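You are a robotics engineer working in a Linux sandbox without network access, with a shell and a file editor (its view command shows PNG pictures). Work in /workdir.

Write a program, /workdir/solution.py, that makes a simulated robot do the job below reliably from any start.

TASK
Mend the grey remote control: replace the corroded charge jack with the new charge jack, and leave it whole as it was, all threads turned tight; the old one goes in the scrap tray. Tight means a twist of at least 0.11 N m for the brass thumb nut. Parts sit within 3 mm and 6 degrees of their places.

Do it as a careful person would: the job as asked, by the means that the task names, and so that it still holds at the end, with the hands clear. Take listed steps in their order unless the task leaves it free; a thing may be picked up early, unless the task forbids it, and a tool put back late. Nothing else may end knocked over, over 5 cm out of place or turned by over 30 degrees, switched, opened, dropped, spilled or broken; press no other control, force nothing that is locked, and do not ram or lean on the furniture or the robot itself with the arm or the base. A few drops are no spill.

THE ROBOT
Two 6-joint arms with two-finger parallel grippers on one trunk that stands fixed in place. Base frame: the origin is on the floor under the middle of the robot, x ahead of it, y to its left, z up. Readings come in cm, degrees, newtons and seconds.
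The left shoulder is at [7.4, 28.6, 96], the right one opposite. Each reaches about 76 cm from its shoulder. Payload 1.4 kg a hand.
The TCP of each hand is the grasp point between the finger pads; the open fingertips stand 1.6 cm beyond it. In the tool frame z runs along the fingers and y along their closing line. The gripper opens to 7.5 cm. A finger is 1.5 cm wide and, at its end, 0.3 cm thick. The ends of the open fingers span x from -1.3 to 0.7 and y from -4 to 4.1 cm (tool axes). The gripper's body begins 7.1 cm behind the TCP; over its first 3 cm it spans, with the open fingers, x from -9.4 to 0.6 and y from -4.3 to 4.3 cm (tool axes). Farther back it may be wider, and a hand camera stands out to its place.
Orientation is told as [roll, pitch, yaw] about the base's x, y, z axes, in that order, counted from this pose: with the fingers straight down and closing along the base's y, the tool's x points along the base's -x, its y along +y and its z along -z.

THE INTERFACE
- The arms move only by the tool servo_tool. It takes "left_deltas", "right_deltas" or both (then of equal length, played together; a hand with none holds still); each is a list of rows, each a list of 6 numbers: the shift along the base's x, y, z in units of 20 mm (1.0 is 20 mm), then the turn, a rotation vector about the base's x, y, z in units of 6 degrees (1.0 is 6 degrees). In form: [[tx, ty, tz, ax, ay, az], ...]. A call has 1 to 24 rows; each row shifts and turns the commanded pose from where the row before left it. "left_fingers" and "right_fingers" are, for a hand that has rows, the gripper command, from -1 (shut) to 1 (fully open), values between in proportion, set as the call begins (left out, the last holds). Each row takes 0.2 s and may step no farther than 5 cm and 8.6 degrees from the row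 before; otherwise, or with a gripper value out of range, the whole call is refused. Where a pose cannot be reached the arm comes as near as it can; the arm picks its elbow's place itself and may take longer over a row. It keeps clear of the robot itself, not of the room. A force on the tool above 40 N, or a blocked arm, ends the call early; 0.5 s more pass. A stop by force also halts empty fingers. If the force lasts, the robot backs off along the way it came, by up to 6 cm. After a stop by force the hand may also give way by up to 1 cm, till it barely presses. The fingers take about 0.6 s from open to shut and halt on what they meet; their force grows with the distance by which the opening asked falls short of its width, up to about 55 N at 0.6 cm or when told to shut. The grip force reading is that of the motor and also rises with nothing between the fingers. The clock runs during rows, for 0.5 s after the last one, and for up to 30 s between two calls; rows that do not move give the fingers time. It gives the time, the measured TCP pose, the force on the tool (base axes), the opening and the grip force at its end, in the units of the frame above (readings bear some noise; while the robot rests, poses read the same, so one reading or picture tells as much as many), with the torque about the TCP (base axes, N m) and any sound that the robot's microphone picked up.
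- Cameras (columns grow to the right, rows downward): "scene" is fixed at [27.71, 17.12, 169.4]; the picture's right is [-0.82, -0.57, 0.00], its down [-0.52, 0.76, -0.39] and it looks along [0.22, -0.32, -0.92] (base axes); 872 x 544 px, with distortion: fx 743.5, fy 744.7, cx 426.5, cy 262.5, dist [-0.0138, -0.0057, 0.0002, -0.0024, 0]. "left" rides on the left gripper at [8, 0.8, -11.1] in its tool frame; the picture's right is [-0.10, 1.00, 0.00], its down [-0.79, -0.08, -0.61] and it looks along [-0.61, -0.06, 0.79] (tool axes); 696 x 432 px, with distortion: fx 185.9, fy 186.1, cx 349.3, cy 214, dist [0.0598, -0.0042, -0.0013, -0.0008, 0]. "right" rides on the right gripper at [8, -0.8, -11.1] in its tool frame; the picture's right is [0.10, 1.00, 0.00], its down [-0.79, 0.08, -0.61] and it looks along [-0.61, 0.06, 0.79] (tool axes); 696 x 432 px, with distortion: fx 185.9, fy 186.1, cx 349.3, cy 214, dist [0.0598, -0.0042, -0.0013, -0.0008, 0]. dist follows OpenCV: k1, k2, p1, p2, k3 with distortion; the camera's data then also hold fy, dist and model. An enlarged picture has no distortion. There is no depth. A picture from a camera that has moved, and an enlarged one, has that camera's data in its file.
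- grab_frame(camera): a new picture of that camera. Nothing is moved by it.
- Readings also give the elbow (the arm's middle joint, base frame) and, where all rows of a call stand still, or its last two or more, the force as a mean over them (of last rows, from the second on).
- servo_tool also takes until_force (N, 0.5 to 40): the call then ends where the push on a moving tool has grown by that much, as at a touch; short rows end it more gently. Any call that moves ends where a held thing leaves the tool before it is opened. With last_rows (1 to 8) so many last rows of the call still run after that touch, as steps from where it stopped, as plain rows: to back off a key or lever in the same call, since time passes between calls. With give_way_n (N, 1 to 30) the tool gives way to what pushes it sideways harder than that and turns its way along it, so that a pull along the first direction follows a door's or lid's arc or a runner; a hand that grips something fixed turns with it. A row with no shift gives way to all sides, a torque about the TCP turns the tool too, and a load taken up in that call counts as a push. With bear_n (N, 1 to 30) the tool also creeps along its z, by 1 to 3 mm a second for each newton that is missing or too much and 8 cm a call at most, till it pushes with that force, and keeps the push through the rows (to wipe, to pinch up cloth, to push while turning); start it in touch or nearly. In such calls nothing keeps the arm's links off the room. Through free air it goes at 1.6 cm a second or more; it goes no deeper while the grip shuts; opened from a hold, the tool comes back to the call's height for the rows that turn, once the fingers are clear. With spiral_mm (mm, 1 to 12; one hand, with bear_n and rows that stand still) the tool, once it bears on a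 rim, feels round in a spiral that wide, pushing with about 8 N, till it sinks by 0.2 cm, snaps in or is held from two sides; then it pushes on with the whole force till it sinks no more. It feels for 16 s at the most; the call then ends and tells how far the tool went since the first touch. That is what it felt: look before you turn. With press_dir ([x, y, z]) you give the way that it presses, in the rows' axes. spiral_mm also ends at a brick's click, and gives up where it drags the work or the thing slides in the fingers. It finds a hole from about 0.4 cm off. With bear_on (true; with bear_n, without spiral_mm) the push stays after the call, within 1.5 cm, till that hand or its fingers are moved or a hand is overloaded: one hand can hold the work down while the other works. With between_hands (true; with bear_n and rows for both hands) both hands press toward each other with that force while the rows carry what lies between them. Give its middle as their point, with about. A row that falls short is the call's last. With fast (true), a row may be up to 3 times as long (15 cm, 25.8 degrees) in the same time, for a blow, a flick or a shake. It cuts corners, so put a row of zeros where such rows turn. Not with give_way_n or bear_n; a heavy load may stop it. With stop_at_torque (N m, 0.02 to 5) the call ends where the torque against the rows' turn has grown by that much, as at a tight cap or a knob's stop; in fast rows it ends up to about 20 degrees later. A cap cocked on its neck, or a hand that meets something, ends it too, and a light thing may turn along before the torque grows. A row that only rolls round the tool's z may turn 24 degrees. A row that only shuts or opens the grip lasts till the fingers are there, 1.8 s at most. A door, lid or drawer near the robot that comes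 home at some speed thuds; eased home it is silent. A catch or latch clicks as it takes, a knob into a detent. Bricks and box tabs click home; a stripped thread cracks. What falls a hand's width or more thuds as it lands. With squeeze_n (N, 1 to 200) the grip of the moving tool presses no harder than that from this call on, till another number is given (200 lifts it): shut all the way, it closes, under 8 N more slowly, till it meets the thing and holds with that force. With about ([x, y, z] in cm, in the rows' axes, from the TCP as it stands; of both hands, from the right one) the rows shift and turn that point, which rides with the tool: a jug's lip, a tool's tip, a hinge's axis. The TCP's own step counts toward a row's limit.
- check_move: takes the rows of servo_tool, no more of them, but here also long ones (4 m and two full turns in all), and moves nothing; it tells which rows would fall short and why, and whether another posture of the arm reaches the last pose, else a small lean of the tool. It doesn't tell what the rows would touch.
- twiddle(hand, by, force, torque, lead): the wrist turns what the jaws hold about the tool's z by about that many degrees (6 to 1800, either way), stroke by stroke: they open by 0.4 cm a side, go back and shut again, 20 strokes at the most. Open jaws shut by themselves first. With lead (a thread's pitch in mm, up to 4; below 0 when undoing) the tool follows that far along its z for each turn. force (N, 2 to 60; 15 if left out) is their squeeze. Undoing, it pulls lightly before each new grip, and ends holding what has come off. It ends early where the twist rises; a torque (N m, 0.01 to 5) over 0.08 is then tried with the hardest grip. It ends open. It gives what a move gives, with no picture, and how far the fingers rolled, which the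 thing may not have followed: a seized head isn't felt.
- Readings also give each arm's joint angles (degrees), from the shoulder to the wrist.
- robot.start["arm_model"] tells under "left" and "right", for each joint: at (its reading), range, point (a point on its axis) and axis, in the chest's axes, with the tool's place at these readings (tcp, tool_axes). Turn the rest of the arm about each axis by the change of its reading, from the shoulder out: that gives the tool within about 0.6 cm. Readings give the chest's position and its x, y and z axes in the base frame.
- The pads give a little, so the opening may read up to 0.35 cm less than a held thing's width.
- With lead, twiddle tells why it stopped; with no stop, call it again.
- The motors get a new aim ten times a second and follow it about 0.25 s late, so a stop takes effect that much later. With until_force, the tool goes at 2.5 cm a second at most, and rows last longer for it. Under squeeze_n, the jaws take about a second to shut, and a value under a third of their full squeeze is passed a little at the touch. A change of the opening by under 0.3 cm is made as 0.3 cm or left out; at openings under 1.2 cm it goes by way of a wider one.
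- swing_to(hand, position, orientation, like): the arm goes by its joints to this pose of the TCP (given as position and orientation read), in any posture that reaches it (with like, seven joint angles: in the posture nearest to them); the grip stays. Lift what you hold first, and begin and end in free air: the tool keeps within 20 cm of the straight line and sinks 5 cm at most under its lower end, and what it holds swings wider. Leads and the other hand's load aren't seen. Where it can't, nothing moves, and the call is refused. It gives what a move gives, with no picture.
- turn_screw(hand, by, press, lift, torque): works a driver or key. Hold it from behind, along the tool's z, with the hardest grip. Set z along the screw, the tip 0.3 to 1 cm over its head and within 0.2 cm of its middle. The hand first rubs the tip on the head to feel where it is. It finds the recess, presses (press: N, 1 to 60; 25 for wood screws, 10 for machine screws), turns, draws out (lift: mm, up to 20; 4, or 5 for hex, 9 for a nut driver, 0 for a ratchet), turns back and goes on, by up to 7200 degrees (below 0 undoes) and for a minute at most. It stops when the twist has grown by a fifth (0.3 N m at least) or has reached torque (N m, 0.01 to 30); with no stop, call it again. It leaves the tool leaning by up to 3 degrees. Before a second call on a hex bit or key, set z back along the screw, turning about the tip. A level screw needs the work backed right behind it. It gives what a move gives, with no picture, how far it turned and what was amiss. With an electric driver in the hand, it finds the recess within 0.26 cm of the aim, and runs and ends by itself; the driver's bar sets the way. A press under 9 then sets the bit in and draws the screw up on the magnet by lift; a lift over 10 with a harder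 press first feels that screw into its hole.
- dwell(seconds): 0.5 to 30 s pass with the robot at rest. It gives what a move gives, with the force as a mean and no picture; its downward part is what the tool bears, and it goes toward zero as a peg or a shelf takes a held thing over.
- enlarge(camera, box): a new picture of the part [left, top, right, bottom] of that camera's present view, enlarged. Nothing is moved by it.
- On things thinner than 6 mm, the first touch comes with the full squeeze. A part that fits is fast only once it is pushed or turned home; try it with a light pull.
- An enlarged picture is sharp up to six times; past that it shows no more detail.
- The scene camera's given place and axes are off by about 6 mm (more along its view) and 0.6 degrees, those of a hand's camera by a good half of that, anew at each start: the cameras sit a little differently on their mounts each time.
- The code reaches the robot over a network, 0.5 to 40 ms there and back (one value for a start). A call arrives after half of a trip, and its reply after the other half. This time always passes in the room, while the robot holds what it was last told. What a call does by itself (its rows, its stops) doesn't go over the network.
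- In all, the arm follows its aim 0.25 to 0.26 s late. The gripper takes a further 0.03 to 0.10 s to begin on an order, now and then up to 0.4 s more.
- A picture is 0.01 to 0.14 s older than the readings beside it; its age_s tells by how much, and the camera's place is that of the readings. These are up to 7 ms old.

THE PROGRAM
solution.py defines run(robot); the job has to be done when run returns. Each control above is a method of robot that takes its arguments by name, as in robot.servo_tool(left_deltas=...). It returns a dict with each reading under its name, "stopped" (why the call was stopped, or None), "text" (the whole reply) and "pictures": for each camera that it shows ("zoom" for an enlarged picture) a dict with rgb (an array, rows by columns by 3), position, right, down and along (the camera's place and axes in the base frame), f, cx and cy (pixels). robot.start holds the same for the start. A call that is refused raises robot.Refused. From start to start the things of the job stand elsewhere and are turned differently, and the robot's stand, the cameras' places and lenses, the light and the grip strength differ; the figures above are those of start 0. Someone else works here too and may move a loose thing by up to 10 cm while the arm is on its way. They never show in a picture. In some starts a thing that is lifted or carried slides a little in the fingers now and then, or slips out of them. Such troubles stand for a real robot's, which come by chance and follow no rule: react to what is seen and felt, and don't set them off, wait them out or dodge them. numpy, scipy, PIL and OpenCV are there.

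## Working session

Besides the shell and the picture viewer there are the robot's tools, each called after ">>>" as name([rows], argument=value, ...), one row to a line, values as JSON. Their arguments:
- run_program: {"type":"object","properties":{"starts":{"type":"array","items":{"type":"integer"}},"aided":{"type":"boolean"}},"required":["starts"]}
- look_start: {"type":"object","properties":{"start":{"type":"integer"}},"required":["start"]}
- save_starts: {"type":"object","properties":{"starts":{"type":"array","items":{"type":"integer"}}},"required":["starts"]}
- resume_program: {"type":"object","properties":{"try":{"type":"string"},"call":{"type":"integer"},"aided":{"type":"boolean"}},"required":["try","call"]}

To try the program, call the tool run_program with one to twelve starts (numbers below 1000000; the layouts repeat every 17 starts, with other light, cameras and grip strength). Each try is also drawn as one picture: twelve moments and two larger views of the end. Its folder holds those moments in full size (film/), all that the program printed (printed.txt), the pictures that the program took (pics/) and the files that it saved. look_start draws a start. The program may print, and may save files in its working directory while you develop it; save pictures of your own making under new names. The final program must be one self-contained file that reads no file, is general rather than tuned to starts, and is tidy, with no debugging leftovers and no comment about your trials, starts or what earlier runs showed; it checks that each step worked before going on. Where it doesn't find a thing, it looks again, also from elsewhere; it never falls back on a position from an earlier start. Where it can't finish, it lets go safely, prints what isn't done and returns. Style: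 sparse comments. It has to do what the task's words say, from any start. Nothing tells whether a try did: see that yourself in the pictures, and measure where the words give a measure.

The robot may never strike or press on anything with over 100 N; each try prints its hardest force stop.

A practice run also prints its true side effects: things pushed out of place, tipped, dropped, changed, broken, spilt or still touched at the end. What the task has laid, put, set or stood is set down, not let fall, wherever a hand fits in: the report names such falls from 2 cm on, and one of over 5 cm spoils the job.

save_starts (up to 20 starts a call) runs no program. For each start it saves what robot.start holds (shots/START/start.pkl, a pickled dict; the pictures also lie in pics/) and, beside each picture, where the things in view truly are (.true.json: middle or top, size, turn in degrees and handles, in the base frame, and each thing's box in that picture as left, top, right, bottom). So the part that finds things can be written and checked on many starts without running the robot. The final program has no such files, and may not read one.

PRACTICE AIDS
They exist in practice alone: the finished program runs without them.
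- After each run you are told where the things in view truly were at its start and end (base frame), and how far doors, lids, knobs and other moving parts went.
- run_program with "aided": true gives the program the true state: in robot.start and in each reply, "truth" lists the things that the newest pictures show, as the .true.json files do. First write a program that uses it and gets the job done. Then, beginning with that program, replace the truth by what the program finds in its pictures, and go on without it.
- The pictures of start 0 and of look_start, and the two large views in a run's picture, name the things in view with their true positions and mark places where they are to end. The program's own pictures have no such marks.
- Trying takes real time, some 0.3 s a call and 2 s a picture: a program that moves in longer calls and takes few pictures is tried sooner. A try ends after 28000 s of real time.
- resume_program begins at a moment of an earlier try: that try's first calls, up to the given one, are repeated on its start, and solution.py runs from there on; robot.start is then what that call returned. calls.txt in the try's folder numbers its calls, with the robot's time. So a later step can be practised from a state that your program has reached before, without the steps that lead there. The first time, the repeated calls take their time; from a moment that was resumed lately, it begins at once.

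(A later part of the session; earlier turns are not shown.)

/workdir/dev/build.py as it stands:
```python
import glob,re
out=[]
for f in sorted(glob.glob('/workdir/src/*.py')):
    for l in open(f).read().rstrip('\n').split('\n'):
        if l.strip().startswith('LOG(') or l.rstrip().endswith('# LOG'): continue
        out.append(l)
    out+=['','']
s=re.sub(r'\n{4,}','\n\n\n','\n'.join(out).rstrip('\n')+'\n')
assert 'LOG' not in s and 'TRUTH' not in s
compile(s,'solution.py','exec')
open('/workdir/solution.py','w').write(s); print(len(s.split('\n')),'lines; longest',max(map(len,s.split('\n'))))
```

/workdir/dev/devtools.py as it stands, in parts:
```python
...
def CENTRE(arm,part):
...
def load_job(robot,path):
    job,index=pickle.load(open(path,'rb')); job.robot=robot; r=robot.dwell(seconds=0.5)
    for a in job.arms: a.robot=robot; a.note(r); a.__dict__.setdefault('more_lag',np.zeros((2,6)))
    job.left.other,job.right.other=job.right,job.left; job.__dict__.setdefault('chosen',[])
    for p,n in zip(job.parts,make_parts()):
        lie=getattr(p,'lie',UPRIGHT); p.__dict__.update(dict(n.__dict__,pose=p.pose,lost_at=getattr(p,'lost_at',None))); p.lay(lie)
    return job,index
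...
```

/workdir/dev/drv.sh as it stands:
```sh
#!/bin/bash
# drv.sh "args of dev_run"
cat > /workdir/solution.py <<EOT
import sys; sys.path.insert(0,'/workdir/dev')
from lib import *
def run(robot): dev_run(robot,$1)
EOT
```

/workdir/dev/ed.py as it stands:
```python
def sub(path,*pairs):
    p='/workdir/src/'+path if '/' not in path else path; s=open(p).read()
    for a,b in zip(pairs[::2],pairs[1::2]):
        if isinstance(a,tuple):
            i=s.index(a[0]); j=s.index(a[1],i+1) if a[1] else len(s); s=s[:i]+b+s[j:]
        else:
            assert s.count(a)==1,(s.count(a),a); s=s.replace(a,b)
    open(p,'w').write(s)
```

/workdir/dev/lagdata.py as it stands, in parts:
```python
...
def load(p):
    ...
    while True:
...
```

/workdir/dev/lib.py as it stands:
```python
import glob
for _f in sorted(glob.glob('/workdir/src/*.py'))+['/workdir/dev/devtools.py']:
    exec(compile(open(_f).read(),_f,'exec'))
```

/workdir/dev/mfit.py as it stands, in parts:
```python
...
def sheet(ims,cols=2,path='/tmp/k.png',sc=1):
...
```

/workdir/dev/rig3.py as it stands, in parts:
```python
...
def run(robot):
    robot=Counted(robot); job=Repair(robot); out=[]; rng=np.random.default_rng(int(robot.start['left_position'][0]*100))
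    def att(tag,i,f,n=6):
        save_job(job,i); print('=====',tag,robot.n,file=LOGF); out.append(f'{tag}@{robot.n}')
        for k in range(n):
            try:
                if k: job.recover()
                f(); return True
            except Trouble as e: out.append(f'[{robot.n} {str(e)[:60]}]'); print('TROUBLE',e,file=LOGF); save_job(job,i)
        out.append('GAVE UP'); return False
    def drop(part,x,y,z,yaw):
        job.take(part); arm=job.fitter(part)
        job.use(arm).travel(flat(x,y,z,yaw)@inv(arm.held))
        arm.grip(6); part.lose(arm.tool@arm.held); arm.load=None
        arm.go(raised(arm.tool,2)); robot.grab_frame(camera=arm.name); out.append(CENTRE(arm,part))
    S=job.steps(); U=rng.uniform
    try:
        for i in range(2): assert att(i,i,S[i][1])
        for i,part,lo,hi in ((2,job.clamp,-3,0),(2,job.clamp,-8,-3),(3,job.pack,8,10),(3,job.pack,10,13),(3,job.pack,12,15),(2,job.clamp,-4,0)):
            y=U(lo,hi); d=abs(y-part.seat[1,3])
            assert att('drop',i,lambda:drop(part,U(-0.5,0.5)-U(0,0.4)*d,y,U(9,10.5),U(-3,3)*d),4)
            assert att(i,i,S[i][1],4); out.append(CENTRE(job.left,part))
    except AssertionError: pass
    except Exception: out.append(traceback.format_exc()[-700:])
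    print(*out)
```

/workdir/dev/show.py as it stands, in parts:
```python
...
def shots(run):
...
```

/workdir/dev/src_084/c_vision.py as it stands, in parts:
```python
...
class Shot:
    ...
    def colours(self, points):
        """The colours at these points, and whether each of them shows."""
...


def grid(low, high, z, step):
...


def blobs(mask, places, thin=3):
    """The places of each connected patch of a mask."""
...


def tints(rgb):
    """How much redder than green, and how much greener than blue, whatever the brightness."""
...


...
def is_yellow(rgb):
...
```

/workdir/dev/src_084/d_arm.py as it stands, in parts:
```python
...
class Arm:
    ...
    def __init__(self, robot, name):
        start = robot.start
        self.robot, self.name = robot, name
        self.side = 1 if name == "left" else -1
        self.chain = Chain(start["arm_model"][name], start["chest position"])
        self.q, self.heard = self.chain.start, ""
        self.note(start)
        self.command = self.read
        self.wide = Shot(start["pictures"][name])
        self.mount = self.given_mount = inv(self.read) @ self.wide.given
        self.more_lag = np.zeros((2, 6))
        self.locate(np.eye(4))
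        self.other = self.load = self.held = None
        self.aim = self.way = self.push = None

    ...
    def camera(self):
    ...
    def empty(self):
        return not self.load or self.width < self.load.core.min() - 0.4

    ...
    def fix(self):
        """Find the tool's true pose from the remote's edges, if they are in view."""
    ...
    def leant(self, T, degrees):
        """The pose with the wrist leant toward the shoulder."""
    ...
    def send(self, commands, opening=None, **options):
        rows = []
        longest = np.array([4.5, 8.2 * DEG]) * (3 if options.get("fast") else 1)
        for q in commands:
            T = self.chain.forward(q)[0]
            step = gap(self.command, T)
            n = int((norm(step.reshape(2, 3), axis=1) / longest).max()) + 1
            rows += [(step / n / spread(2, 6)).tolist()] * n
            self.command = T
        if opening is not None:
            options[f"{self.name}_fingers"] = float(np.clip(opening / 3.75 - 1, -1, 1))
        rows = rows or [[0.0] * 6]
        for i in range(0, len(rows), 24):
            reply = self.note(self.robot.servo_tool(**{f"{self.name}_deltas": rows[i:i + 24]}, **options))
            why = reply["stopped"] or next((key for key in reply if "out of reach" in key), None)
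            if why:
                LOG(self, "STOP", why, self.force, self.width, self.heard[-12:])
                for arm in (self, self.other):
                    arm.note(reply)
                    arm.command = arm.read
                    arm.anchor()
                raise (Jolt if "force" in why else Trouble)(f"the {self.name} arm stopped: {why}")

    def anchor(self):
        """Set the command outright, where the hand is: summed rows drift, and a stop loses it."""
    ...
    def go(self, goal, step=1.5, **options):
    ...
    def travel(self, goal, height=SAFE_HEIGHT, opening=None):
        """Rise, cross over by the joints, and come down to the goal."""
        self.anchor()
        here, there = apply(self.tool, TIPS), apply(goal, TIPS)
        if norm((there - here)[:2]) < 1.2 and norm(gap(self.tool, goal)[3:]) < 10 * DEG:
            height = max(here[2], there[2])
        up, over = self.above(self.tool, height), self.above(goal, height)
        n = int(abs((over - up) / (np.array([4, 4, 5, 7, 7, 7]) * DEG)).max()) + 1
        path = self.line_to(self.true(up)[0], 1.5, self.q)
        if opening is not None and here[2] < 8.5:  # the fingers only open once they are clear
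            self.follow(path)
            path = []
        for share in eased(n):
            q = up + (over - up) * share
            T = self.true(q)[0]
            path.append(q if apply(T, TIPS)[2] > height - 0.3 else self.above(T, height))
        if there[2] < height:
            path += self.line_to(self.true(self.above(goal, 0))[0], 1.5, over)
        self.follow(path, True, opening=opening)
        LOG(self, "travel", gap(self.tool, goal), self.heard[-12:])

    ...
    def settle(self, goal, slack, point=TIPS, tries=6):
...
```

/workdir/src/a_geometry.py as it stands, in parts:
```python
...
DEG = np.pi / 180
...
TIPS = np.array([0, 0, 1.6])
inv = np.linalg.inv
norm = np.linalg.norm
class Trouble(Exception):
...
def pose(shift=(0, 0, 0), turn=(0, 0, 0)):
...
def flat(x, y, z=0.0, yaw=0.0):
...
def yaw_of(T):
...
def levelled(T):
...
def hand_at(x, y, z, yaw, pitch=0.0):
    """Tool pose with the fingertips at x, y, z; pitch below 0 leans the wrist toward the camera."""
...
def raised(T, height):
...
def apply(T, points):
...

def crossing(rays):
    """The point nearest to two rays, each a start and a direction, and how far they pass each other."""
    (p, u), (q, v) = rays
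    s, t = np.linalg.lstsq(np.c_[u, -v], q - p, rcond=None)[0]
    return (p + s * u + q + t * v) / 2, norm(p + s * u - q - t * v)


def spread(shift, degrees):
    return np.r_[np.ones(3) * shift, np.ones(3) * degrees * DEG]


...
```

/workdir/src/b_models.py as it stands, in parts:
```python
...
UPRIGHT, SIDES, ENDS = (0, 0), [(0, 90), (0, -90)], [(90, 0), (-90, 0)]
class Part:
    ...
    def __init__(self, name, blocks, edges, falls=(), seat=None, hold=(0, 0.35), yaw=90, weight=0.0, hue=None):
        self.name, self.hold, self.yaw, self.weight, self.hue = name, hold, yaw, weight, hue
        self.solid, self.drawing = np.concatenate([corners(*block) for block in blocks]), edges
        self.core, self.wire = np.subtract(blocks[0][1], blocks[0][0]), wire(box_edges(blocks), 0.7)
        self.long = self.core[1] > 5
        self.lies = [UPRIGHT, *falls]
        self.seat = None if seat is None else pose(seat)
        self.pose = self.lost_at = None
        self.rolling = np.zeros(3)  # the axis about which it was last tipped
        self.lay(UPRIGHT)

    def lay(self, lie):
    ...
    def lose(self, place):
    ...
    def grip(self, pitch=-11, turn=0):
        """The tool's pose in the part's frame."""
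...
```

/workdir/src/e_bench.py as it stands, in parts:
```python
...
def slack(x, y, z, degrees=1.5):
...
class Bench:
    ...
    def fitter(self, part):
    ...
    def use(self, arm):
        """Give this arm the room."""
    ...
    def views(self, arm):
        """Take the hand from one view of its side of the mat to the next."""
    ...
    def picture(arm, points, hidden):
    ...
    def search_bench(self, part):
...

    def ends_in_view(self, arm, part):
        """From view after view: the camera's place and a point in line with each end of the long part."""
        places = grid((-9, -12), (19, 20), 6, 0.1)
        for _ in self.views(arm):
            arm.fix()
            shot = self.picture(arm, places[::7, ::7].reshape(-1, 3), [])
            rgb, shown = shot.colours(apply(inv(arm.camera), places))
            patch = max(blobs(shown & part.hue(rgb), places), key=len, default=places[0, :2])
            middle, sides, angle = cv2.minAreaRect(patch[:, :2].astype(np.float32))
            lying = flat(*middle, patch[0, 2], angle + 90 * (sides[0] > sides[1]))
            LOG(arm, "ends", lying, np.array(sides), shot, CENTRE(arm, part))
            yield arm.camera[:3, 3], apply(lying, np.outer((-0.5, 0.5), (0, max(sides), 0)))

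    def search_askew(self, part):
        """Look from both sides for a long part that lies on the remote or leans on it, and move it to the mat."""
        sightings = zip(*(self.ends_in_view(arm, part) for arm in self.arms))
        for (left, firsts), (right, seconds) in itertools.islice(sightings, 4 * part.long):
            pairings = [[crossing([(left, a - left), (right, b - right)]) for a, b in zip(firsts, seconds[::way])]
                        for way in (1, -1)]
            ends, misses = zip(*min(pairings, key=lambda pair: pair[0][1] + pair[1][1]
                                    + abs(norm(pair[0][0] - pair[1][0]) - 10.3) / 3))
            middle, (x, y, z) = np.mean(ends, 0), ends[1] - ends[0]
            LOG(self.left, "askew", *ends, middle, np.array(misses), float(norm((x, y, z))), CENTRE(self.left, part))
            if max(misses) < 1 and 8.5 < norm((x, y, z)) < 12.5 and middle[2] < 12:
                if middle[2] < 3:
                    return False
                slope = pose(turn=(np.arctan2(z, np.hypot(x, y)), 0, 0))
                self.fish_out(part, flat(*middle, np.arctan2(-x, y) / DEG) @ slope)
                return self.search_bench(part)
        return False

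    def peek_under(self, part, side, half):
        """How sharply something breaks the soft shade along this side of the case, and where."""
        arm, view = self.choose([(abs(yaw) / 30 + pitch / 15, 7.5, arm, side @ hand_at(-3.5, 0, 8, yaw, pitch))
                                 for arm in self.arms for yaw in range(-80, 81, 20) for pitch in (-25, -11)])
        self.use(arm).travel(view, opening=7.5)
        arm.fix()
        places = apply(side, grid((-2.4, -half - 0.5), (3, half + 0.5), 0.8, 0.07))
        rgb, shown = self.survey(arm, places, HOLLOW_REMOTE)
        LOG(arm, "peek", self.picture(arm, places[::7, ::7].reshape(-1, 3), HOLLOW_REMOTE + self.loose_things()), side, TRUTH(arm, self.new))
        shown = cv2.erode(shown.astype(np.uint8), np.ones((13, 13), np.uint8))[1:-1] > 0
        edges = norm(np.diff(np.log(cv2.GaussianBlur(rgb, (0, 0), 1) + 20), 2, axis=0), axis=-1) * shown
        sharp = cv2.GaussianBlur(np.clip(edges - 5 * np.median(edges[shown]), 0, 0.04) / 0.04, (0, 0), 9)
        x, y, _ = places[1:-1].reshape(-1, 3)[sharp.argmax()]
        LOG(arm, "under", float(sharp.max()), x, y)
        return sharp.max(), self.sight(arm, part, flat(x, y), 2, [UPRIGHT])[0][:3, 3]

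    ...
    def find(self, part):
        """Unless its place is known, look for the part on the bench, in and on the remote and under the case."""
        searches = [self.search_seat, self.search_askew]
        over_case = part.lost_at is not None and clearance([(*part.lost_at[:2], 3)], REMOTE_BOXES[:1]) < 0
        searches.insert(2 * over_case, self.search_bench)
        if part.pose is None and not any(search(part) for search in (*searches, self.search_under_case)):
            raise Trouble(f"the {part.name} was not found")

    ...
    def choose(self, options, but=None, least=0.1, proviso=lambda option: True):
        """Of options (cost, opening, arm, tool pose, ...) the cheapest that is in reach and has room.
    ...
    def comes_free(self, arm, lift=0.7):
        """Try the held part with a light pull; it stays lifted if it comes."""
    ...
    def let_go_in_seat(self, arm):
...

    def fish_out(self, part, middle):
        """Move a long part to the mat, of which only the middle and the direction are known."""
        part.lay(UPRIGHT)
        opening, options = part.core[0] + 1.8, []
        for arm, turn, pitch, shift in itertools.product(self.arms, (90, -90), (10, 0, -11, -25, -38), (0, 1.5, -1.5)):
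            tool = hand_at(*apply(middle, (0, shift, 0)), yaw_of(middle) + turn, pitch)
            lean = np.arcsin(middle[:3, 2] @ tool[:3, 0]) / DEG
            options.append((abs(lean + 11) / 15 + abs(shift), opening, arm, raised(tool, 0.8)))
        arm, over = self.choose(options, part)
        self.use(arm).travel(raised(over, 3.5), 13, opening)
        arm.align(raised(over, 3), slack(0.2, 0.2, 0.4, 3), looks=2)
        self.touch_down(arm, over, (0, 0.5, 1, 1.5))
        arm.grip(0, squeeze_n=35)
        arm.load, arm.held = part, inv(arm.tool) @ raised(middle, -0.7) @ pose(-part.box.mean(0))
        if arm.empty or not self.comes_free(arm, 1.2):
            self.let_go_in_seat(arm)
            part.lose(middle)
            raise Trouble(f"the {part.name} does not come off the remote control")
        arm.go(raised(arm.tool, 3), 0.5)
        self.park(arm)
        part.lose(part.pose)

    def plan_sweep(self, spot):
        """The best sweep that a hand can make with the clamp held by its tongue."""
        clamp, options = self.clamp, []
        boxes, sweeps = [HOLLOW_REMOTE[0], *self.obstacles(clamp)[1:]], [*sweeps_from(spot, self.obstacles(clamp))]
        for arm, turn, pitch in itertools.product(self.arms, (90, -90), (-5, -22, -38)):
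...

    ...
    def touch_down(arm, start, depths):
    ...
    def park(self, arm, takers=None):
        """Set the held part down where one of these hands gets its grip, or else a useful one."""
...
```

```bash
cd /workdir && python - <<'EOF'
import pickle,numpy as np
np.set_printoptions(precision=1,suppress=True,linewidth=200)
for run,lo,hi in (('733',243,262),('737',249,262)):
    f=open(f'runs/086_start{run}/data.pkl','rb')
    while True:
        try: d=pickle.load(f)
        except Exception: break
        if lo<=d['n']<=hi: print(d['n'],d['h'],np.degrees(d['q']),d['T'][:3,3])
s=pickle.load(open(sorted(__import__('glob').glob('shots/*/start.pkl'))[0],'rb')); print(s['arm_model']['right']['range'])
EOF
awk '($1+0>=215 && $1+0<=263)' runs/086_start737/log.txt | cut -c1-150 | grep -v -E "sight|anchor| fix "; python dev/story.py 086_start737 215 263
cat > solution.py <<'EOF'
def run(robot):
    for rows in ([[0,0,.5,0,0,0]]*4, [[.3,0,0,0,0,0]]*3, [[-.3,0,0,0,0,0]]*3, [[0,.3,0,0,0,0]]*3):
        print(robot.check_move(right_deltas=rows)['text'][:330])
EOF
```

```text
243 right [ 39.5  28.4 146.3 -10.8 146.8 -19.3] [ 33.1 -26.7  79.5]
245 right [ 39.9  37.  144.9 -18.5 147.6 -19.1] [ 33.4 -26.4  76.7]
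246 right [ 40.3  38.1 145.6 -21.1 148.4 -20.8] [ 33.4 -26.4  76.6]
252 right [-16.6 -12.3 119.1  63.2  82.2 -34.5] [ 27.2 -36.5  96. ]
261 left [ 70.   40.   72.   67.   90.5 -94.3] [ 25.6 -10.5  88.6]
262 left [ 69.1  64.2  46.3  83.7  80.9 -95.2] [ 23.7 -11.6  80.7]
[[-148.0, 173.0], [-88.0, 118.0], [0.0, 0.0], [2.0, 175.0], [-88.0, 88.0], [2.0, 178.0], [-118.0, 118.0]]
215 l choose 3.75 0.68 [-7.98 -0.30 1.90 -15.23 -10.59 -161.85]
217 r travel [0.00 -0.04 -0.02 0.21 0.21 0.14] 
220 l travel [-0.11 0.18 -0.12 0.41 0.12 -0.08] 
226 l travel [-0.01 0.04 -0.08 -0.12 0.24 0.03] 
228 r travel [-0.22 -0.03 0.02 -0.02 0.36 0.27] 
234 r travel [0.01 -0.02 0.07 -0.07 -0.40 0.06] 
239 r travel [0.08 0.07 0.00 -0.08 -0.12 0.01] 
245 r travel [0.07 0.03 0.05 0.02 -0.07 -0.01] 
250 l choose 5.28 0.98 [-5.98 0.72 1.67 -0.01 0.03 -164.67]
252 r travel [-0.04 0.02 -0.02 0.06 0.18 -0.04] 
255 l STOP left hand out of reach, approached as far as the arm can [0.10 1.10 1.90] 3.17 
259 l choose 3.75 0.70 [-7.98 -0.31 1.91 -15.28 -10.59 -161.79]
262 l travel [0.05 0.08 -0.05 0.18 0.04 0.22] 
215 r R -7.6 0.3 -0.3 y105 0.81 0.73 (0, 0) T(-7.8 0.1 -0.8 y105 t180) [68, -3, -11, 23]
215 l choose 3.8 0.7 [-8.0 -0.3 1.9 -15.2 -10.6 -161.8]
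221 l s -6.5 0.9 -0.4 y110 0.33 0.64 (0, 0) T(-7.8 0.1 -0.8 y105 t180) 
TROUBLE the pack clamp has moved
231 r R -7.7 0.3 -0.3 y105 0.98 0.59 (0, 0) T(-7.8 0.1 -0.8 y105 t180) [85, -38, -21, 59]
237 r R -11.8 -1.0 -0.6 y-75 0.71 0.68 (0, 0) T(-7.8 0.1 -0.8 y105 t180) [43, -3, -11, 38]
242 r R -7.7 0.3 -0.4 y105 0.96 0.60 (0, 0) T(-7.8 0.1 -0.8 y105 t180) [82, -36, -17, 52]
248 r R -7.6 0.3 -0.3 y105 0.81 0.73 (0, 0) T(-7.8 0.1 -0.8 y105 t180) [68, -3, -28, 23]
TROUBLE the pack clamp lies where no hand gets at it
250 l choose 5.3 1.0 [-6.0 0.7 1.7 -0.0 0.0 -164.7]
255 l STOP left hand out of reach, approached as far as the arm can [0.1 1.1 1.9] 3.2
TROUBLE the left arm stopped: left hand out of reach, approached as far as the arm can
259 l choose 3.8 0.7 [-8.0 -0.3 1.9 -15.3 -10.6 -161.8]
263 l s -6.9 0.9 -0.7 y110 0.30 0.68 (0, 0) T(-7.8 0.1 -0.8 y105 t180) 
TROUBLE the pack clamp has moved
```

>>> resume_program(try="086_start733", call=254)

```text
start 733: the program ran to its end; ended at 431 s after 4 calls; force stops 0; side effects: none; picture: runs/088_start733/film.png
truly, at the start (base frame, cm): yellow battery pack middle [36.9, 3.0, 81.5], turned -90.0 degrees; red pack clamp middle [36.9, -3.3, 82.4], turned -90.0 degrees; new charge jack middle [31.3, -0.1, 75.9], turned 54.0 degrees; brass thumb nut middle [36.9, -5.4, 83.2], turned -90.0 degrees; scrap tray top [47.0, 18.3, 75.6], turned -90.0 degrees; grey remote control middle [42.9, -1.2, 79.4], turned -90.0 degrees; scrap tray middle [47.0, 18.3, 76.1], turned -90.0 degrees; repair board middle [42.5, -3.2, 76.2], turned -90.0 degrees; orange t-shirt middle [60.8, -47.6, 77.7], its own corners (two of the hem, then the upper outer ends) [[62.8, -53.1, 74.3], [59.1, -47.7, 74.1], [62.5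, -38.3, 74.1], [65.7, -45.5, 74.1]], the middle of its top edge [62.5, -43.7, 79.3], 17% lying open; blue lead middle [57.6, -64.5, 74.3]
truly, at the end (base frame, cm): yellow battery pack middle [36.8, 2.8, 81.5], turned -90.0 degrees; red pack clamp middle [35.7, -26.4, 76.0], turned -127.0 degrees; new charge jack middle [31.3, -0.1, 75.9], turned 54.0 degrees; brass thumb nut middle [42.8, -23.3, 75.9], turned -66.0 degrees; scrap tray top [47.0, 18.3, 75.6], turned -90.0 degrees; repair board middle [42.5, -3.2, 76.2], turned -90.0 degrees; grey remote control middle [42.9, -1.3, 79.4], turned -90.0 degrees; scrap tray middle [47.0, 18.3, 76.1], turned -90.0 degrees; brown carton right bottom flap middle [50.2, 54.5, 74.4], turned to -0.0 degrees (shut 90.0, open 0.0); brown carton back bottom flap middle [49.8, 57.5, 75.1], turned to 0.0 degrees (shut 90.0, open 0.0); orange t-shirt middle [60.8, -47.6, 77.7], its own corners (two of the hem, then the upper outer ends) [[62.8, -53.1, 74.3], [59.1, -47.7, 74.1], [62.5, -38.3, 74.1], [65.7, -45.5, 74.1]], the middle of its top edge [62.5, -43.7, 79.3], 17% lying open; red tape gun middle [62.3, 35.9, 76.9], turned 2.0 degrees; brown carton right wall middle [58.0, 54.5, 74.4], turned to 2.0 degrees (shut 90.0, open 0.0); brown carton back wall middle [58.0, 57.5, 75.1], turned to 178.0 degrees (shut 90.0, open 0.0)
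truly, parts that move: brown carton right bottom flap turns from 90 (shut) to 0 (open) degrees: -0 at the start, -0 to -0 on the way, -0 at the end; brown carton back bottom flap turns from 90 (shut) to 0 (open) degrees: 0 at the start, 0 to 0 on the way, 0 at the end; brown carton right wall turns from 90 (shut) to 0 (open) degrees: 2 at the start, 2 to 2 on the way, 2 at the end; brown carton back wall turns from 90 (shut) to 0 (open) degrees: 178 at the start, 178 to 178 on the way, 178 at the end
every row is in reach
every row is in reach
right hand would fall short: row 1, 2, 3 (row 1: the arm would meet the robot's body; short by 0.5 cm and 0.0 degrees; no clear posture reaches the last pose from here; it does with the tool turned by [3.0, 11.0, -9.0] degrees about the base axes)
every row is in reach
```

```bash
cd /workdir && cat > /tmp/h.py <<'EOF'
import sys; sys.path.insert(0,'/workdir/dev')
from show import *
D=[d for r,ns in (('086_start731',(474,488,520,556,680,673)),('086_start732',None),('086_start736',None),('085_start721',None)) for d in shots(r) if d['tag']=='ends' and (ns is None and d['h']=='right' or ns and d['n'] in ns)]
print([d['n'] for d in D])
out=[]
for d in D[:6]+D[6:][::2][:6]:
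    rgb=cv2.GaussianBlur(cv2.imdecode(d['jpg'],1).astype(np.float32),(0,0),0.8)
    r,g=tints(rgb); im=rgb.copy()
    im[(g>0.17)&(r<0.4*g)&(r>-0.1)]=(0,160,0)
    im[(g>0.3)&(r<0.4*g)&(r>-0.1)]=(0,0,255)
    im[is_yellow(rgb)]=(255,0,255)
    out.append(np.ascontiguousarray(im[...,::-1].astype(np.uint8)))
sheet(out,4,sc=0.45)
EOF
cd /tmp && python /tmp/h.py
```

```text
[474, 488, 520, 556, 673, 680, 184, 258, 346, 409, 471, 483, 496, 508, 580, 617, 629, 667, 708, 720, 732, 744, 173, 185, 197, 212, 417, 429, 441, 456, 744, 962, 974, 986, 1001, 231]
```

View /tmp/k.png

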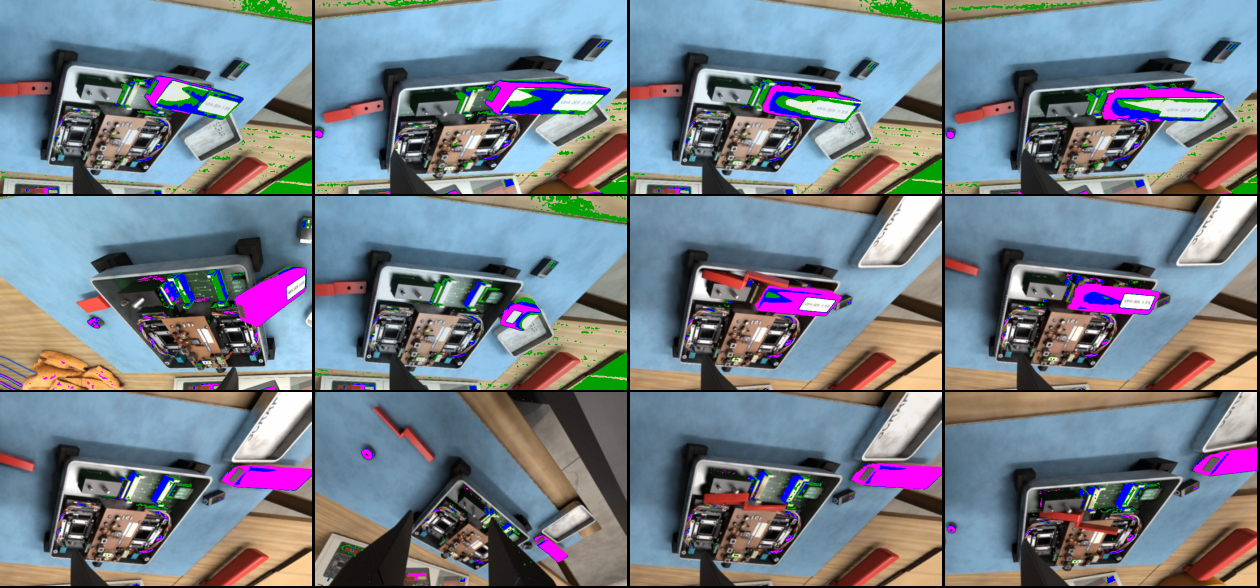

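```bash
cd /workdir && cat > /tmp/e.py <<'EOF'
import sys; sys.path.insert(0,'/workdir/dev')
from ed import sub
sub('e_bench.py',('    def ends_in_view','    def peek_under'),'''    def ends_in_view(self, arm, part):
        """The rays from the camera to both ends of the largest patch of the part's hue about the remote."""
        arm.fix()
        places, eye = grid((-9, -13), (19, 22), 6, 0.1), arm.camera[:3, 3]
        shot = self.picture(arm, places[::7, ::7].reshape(-1, 3), [])
        rgb, shown = shot.colours(apply(inv(arm.camera), places))
        patch = max(blobs(shown & part.hue(rgb), places), key=len, default=places[0, :2])
        middle, sides, angle = cv2.minAreaRect(patch[:, :2].astype(np.float32))
        lying = flat(*middle, patch[0, 2], angle + 90 * (sides[0] > sides[1]))
        LOG(arm, "ends", lying, np.array(sides), shot, CENTRE(arm, part))
        return [(eye, apply(lying, (0, way * (max(sides) - min(sides) / 2), 0)) - eye) for way in (-0.5, 0.5)]

    def search_askew(self, part):
        """Look from several sides for a long part that lies on the remote or leans on it, and move it to the mat."""
        arm, earlier = self.fitter(part), []
        for _ in self.views(arm) if part.long else ():
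            rays = self.ends_in_view(arm, part)
            for others in earlier:
                ends, misses = map(np.array, zip(*map(crossing, rays, others)))
                LOG(arm, "askew", *ends, ends.mean(0), misses, float(norm(ends[1] - ends[0])), CENTRE(arm, part))
                if norm(rays[0][0] - others[0][0]) > 10 and misses.max() < 1 and 7.5 < norm(ends[1] - ends[0]) < 11:
                    if not 3 < ends[:, 2].mean() < 11:
                        return False
                    self.fish_out(part, ends[np.argsort(part.facing * ends[:, 1])])
                    return self.search_bench(part)
            earlier += [rays, rays[::-1]]
        return False

''',('    def fish_out','    def plan_sweep'),'''    def fish_out(self, part, ends):
        """Move a long part to the mat, of which only the places of its ends are known."""
        part.lay(UPRIGHT)
        part.facing *= -1  # should the grip fail, it may lie the other way round
        middle, options = between(*ends), []
        for arm, turn, pitch, shift, room in itertools.product(
                self.arms, (90, -90), (10, 0, -11, -25, -38), (0, 1, -1.5), (1.8, 1.1)):
            spot = apply(middle, (0, part.hold[0] - part.box[:, 1].mean() + shift, 0))
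            tool = raised(hand_at(*spot, yaw_of(middle) + turn, pitch), max(1, 7.7 - spot[2]) if spot[2] > 6 else 1)
            lean = np.arcsin(middle[:3, 2] @ tool[:3, 0]) / DEG
            options.append((abs(lean + 11) / 15 + abs(shift) - room, part.core[0] + room, arm, tool, room))
        arm, over, room = self.choose(options, part)
        self.use(arm).travel(raised(over, 3.5), 13, part.core[0] + room)
        (eye, a), (_, b) = self.ends_in_view(arm, part)
        across = np.cross(a, b) / norm(np.cross(a, b))
        seen = between(*(ends - np.outer(np.clip((ends - eye) @ across, -1, 1), across)))
        LOG(arm, "hover", middle, seen, CENTRE(arm, part))
        over = levelled(seen) @ inv(levelled(middle)) @ over
        arm.settle(raised(over, 2.5), slack(0.15, 0.15, 0.4, 3))
        self.touch_down(arm, over, (0, 0.5, 1, 1.5, 2)[:4 + (not 7.5 < apply(over, TIPS)[2] < 8.2)])
        arm.grip(0, squeeze_n=35)
        arm.load, arm.held = part, inv(arm.tool) @ raised(seen, -0.5) @ pose(-part.box.mean(0))
        if arm.empty or not self.comes_free(arm, 1.2):
            self.let_go_in_seat(arm)
            part.lose(seen)
            raise Trouble(f"the {part.name} does not come off the remote control")
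        arm.go(raised(arm.tool, 3), 0.5)
        self.park(arm)
        part.lose(part.pose)

''','REMOTE_BOXES[:1]) < 0\n        searches','REMOTE_BOXES[:1]) < 4\n        searches')
sub('a_geometry.py',('def crossing','def spread'),'''def between(a, b):
    """The pose midway between two points, with y along them and x level."""
    x, y, z = b - a
    return flat(*(a + b) / 2, np.arctan2(-x, y) / DEG) @ pose(turn=(np.arctan2(z, np.hypot(x, y)), 0, 0))


def crossing(first, second):
    """The point nearest to two rays, each a start and a direction, and how far they pass each other."""
    (p, u), (q, v) = first, second
    s, t = np.linalg.lstsq(np.c_[u, -v], q - p, rcond=None)[0]
    return (p + s * u + q + t * v) / 2, norm(p + s * u - q - t * v)


''')
sub('b_models.py','''        self.long = self.core[1] > 5
''','''        self.long, self.thinnest, self.facing = self.core[1] > 5, np.diff(blocks, axis=1).min(), 1
''')
sub('d_arm.py','self.width < self.load.core.min() - 0.4','self.width < max(0.1, self.load.thinnest - 0.4)',
'''self.q, self.heard = self.chain.start, ""''','''self.q, self.heard, self.cramped = self.chain.start, "", False''',
'''                for arm in (self, self.other):
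''','''                self.cramped = "out of reach" in why
                for arm in (self, self.other):
''',
'''        self.anchor()
        here, there =''','''        self.anchor()
        if self.cramped:  # the wrist is first leant away from the trunk
            self.cramped = False
            self.go(raised(self.leant(self.tool, -15), 1))
        here, there =''')
sub('/workdir/dev/rig3.py',"((2,job.clamp,-3,0),(2,job.clamp,-8,-3),(3,job.pack,8,10),(3,job.pack,10,13),(3,job.pack,12,15),(2,job.clamp,-4,0))","((3,job.pack,8,9),(3,job.pack,8,11),(3,job.pack,11,14),(2,job.clamp,-3,0))","range(2): assert","range(3): assert")
EOF
python /tmp/e.py && python dev/build.py; dev/drv.sh "resume='086_start731/job663.pkl', stop=3"
```

```text
1940 lines; longest 120
```

>>> resume_program(try="086_start731", call=663, aided=true)

```text
start 731: the program ran to its end; ended at 1156 s after 4 calls; force stops 0; side effects: none; picture: runs/089_start731/film.png
truly, at the start (base frame, cm): yellow battery pack middle [46.9, -7.1, 81.5], turned -90.0 degrees; red pack clamp middle [46.9, -13.3, 82.4], turned -90.0 degrees; new charge jack middle [43.1, 4.7, 75.9], turned 171.0 degrees; brass thumb nut middle [46.9, -15.4, 83.2], turned -90.0 degrees; scrap tray top [53.6, 10.2, 75.6], turned 58.0 degrees; scrap tray middle [53.6, 10.2, 76.1], turned 58.0 degrees; grey remote control middle [52.9, -11.2, 79.4], turned -90.0 degrees; repair board middle [52.5, -13.2, 76.2], turned -90.0 degrees
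truly, at the end (base frame, cm): yellow battery pack middle [47.9, 0.9, 80.1], turned -90.0 degrees; red pack clamp middle [48.8, -26.4, 76.1], turned 97.0 degrees; new charge jack middle [43.1, 4.7, 75.9], turned 171.0 degrees; brass thumb nut middle [52.6, -33.0, 75.9], turned -114.0 degrees; corroded charge jack middle [46.8, -3.1, 79.2], turned -90.0 degrees; grey remote control middle [52.8, -11.2, 79.4], turned -90.0 degrees; scrap tray middle [53.6, 10.2, 76.1], turned 57.0 degrees; repair board middle [52.5, -13.2, 76.2], turned -90.0 degrees; repair leaflet middle [79.4, -8.0, 87.3], turned -88.0 degrees; red tape gun middle [72.4, 25.9, 76.9], turned 2.0 degrees
truly, parts that move: brown carton right bottom flap turns from 90 (shut) to 0 (open) degrees: -0 at the start, -0 to -0 on the way, -0 at the end; brown carton back bottom flap turns from 90 (shut) to 0 (open) degrees: 0 at the start, 0 to 0 on the way, 0 at the end; brown carton right wall turns from 90 (shut) to 0 (open) degrees: 2 at the start, 2 to 2 on the way, 2 at the end
3@664  ~~~~~~~~~~~~~~^^^^^^
  File "/workdir/src/f_job.py", line 12, in in_remote
    self.find(part)
    ~~~~~~~~~^^^^^^
  File "/workdir/src/e_bench.py", line 290, in find
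    if part.pose is None and not any(search(part) for search in (*searches, self.search_under_case)):
                                 ~~~^^^^^^^^^^^^^^^^^^^^^^^^^^^^^^^^^^^^^^^^^^^^^^^^^^^^^^^^^^^^^^^^
  File "/workdir/src/e_bench.py", line 290, in <genexpr>
    if part.pose is None and not any(search(part) for search in (*searches, self.search_under_case)):
                                     ~~~~~~^^^^^^
  File "/workdir/src/e_bench.py", line 226, in search_seat
    arm.travel(view, opening=5)
    ~~~~~~~~~~^^^^^^^^^^^^^^^^^
  File "/workdir/src/d_arm.py", line 320, in travel
    if self.cramped:  # the wrist is first leant away from the trunk
       ^^^^^^^^^^^^
AttributeError: 'Arm' object has no attribute 'cramped'
 real 2s
```

```bash
cd /workdir && cat > /tmp/e.py <<'EOF'
import sys; sys.path.insert(0,'/workdir/dev')
from ed import sub
sub('e_bench.py',('            spot = apply(middle, (0, part.hold','            lean = np.arcsin(middle'),
'''            x, y, z = apply(middle, (0, part.hold[0] - part.box[:, 1].mean() + shift, 0))
            tool = hand_at(x, y, max(z - 1, 6.2 * (z > 5.7)) + 2, yaw_of(middle) + turn, pitch)  # not round the rim
''','(0, 0.5, 1, 1.5, 2)[:4 + (not 7.5 < apply(over, TIPS)[2] < 8.2)]','(0, 0.5, 1, 1.5, 2)')
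sub('/workdir/dev/devtools.py',"a.__dict__.setdefault('more_lag',np.zeros((2,6)))","a.__dict__.setdefault('more_lag',np.zeros((2,6))); a.__dict__.setdefault('cramped',False)")
EOF
python /tmp/e.py && python dev/build.py; dev/drv.sh "resume='086_start731/job663.pkl', stop=3"
```

```text
1940 lines; longest 120
```

>>> resume_program(try="086_start731", call=663, aided=true)

```text
start 731: the program ran to its end; ended at 1240 s after 64 calls; force stops 0; side effects: none; picture: runs/090_start731/film.png
truly, at the start (base frame, cm): yellow battery pack middle [46.9, -7.1, 81.5], turned -90.0 degrees; red pack clamp middle [46.9, -13.3, 82.4], turned -90.0 degrees; new charge jack middle [43.1, 4.7, 75.9], turned 171.0 degrees; brass thumb nut middle [46.9, -15.4, 83.2], turned -90.0 degrees; scrap tray top [53.6, 10.2, 75.6], turned 58.0 degrees; scrap tray middle [53.6, 10.2, 76.1], turned 58.0 degrees; grey remote control middle [52.9, -11.2, 79.4], turned -90.0 degrees; repair board middle [52.5, -13.2, 76.2], turned -90.0 degrees
truly, at the end (base frame, cm): yellow battery pack middle [39.5, 10.6, 76.6], turned -121.0 degrees; red pack clamp middle [48.8, -26.4, 76.1], turned 97.0 degrees; new charge jack middle [43.1, 4.7, 75.9], turned 171.0 degrees; brass thumb nut middle [52.6, -33.0, 75.9], turned -114.0 degrees; corroded charge jack middle [46.8, -3.1, 79.2], turned -90.0 degrees; scrap tray top [53.6, 10.2, 75.6], turned 57.0 degrees; scrap tray middle [53.6, 10.2, 76.1], turned 57.0 degrees; grey remote control middle [52.8, -11.2, 79.4], turned -90.0 degrees; repair board middle [52.5, -13.2, 76.2], turned -90.0 degrees; repair leaflet middle [79.4, -8.0, 87.3], turned -88.0 degrees; red tape gun middle [72.4, 25.9, 76.9],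 turned 2.0 degrees
truly, parts that move: brown carton right bottom flap turns from 90 (shut) to 0 (open) degrees: -0 at the start, -0 to -0 on the way, -0 at the end; brown carton right wall turns from 90 (shut) to 0 (open) degrees: 2 at the start, 2 to 2 on the way, 2 at the end; brown carton back bottom flap turns from 90 (shut) to 0 (open) degrees: 0 at the start, 0 to 0 on the way, 0 at the end
3@664 real 91s
```

```bash
cd /workdir && grep -v -E "anchor|nudge| fix |travel|sight" runs/090_start731/log.txt | cut -c1-150 | head -60
```

```text
===== 3 lift the battery pack out 664
674 l moving [0.01 -0.03 0.10 -0.10 -0.26 0.03]
676 l ends [1.30 15.71 6.00 0.00 0.00 23.20] [4.37 9.55] C(1.1 16.3 4.9 y-0 t55)
680 l ends [0.70 15.34 6.00 0.00 0.00 40.97] [4.59 9.84] C(1.1 16.3 4.9 y-0 t55)
680 l askew [1.23 13.26 8.91] [13.78 19.10 -30.83] [7.50 16.18 -10.96] [0.08 1.10] 42.08 C(1.1 16.3 4.9 y-0 t55)
680 l askew [-7.69 18.08 23.56] [-8.95 18.32 26.07] [-8.32 18.20 24.82] [2.20 2.40] 2.82 C(1.1 16.3 4.9 y-0 t55)
683 l moving [-0.05 0.05 -0.04 -0.01 0.01 -0.00]
686 l ends [0.52 15.48 6.00 0.00 0.00 38.81] [4.71 10.91] C(1.1 16.3 4.9 y-0 t55)
686 l askew [1.92 12.90 7.69] [0.24 18.74 2.70] [1.08 15.82 5.19] [0.14 1.81] 7.87 C(1.1 16.3 4.9 y-0 t55)
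686 l askew [-5.63 18.54 18.94] [-19.03 24.30 45.64] [-12.33 21.42 32.29] [1.27 2.30] 30.42 C(1.1 16.3 4.9 y-0 t55)
686 l askew [1.97 12.97 7.73] [0.13 18.21 1.21] [1.05 15.59 4.47] [0.06 0.20] 8.56 C(1.1 16.3 4.9 y-0 t55)
686 l askew [-6.94 18.27 19.25] [-16.97 22.02 37.01] [-11.96 20.15 28.13] [0.86 2.15] 20.74 C(1.1 16.3 4.9 y-0 t55)
690 l ends [0.80 15.70 6.00 0.00 0.00 180.00] [12.40 3.40] C(1.1 16.3 4.9 y-0 t55)
690 l askew [1.74 15.66 3.94] [-0.43 18.34 11.84] [0.65 17.00 7.89] [8.06 3.86] 8.62 C(1.1 16.3 4.9 y-0 t55)
690 l askew [0.77 19.30 3.00] [1.12 13.31 8.79] [0.95 16.31 5.90] [0.53 0.37] 8.34 C(1.1 16.3 4.9 y-0 t55)
690 l choose -0.67 3.32 [0.89 17.29 9.46 -0.00 -38.00 -86.63]
694 l ends [1.05 13.85 6.00 0.00 0.00 180.00] [16.10 4.10] C(1.1 16.3 4.9 y-0 t55)
694 l hover [0.95 16.31 5.90 -43.99 0.00 3.37] [1.05 16.31 5.90 -44.04 0.00 -0.08] C(1.1 16.3 4.9 y-0 t55)
696 l go [0.00 -0.16 -0.14 -0.32 0.19 -0.11] 
697 l go [0.06 -0.22 -0.01 -0.34 0.03 -0.18] 
698 l go [-0.21 0.02 -0.16 0.13 0.52 -0.03] 
699 l go [0.15 0.01 -0.10 0.06 -0.02 0.10] 
700 l go [0.06 0.08 -0.08 0.06 -0.03 0.20] 
701 l grip 2.81 31.60 
702 l go [0.08 -0.01 0.24 -0.03 -0.23 0.09] 
703 l free 0.89 1.20
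704 l go [0.11 0.01 0.44 -0.13 -0.22 0.09] 
704 l choose 3.28 3.00 [-7.47 25.29 3.57 -0.06 5.97 -120.14]
708 l load [0.36 -0.03 0.40 -0.01 -8.75 -0.03] 0.73 74 [-7.04 26.01 2.21 -8.79 -0.29 -30.03] T(-7.10 26.17 2.10 y-30 t12)
710 l go [0.26 0.11 -1.20 -0.45 0.30 0.67] 
712 l grip 3.92 0.10 
713 l go [-0.03 0.02 0.24 0.06 0.08 0.01] 
724 l moving [0.04 -0.04 0.06 -0.11 -0.28 -0.03]
```

```bash
cd /workdir && sed -i 's/raised(seen, -0.5)/raised(seen, -0.9)/' src/e_bench.py && cp dev/rig3.py solution.py
```

```text
(no output)
```

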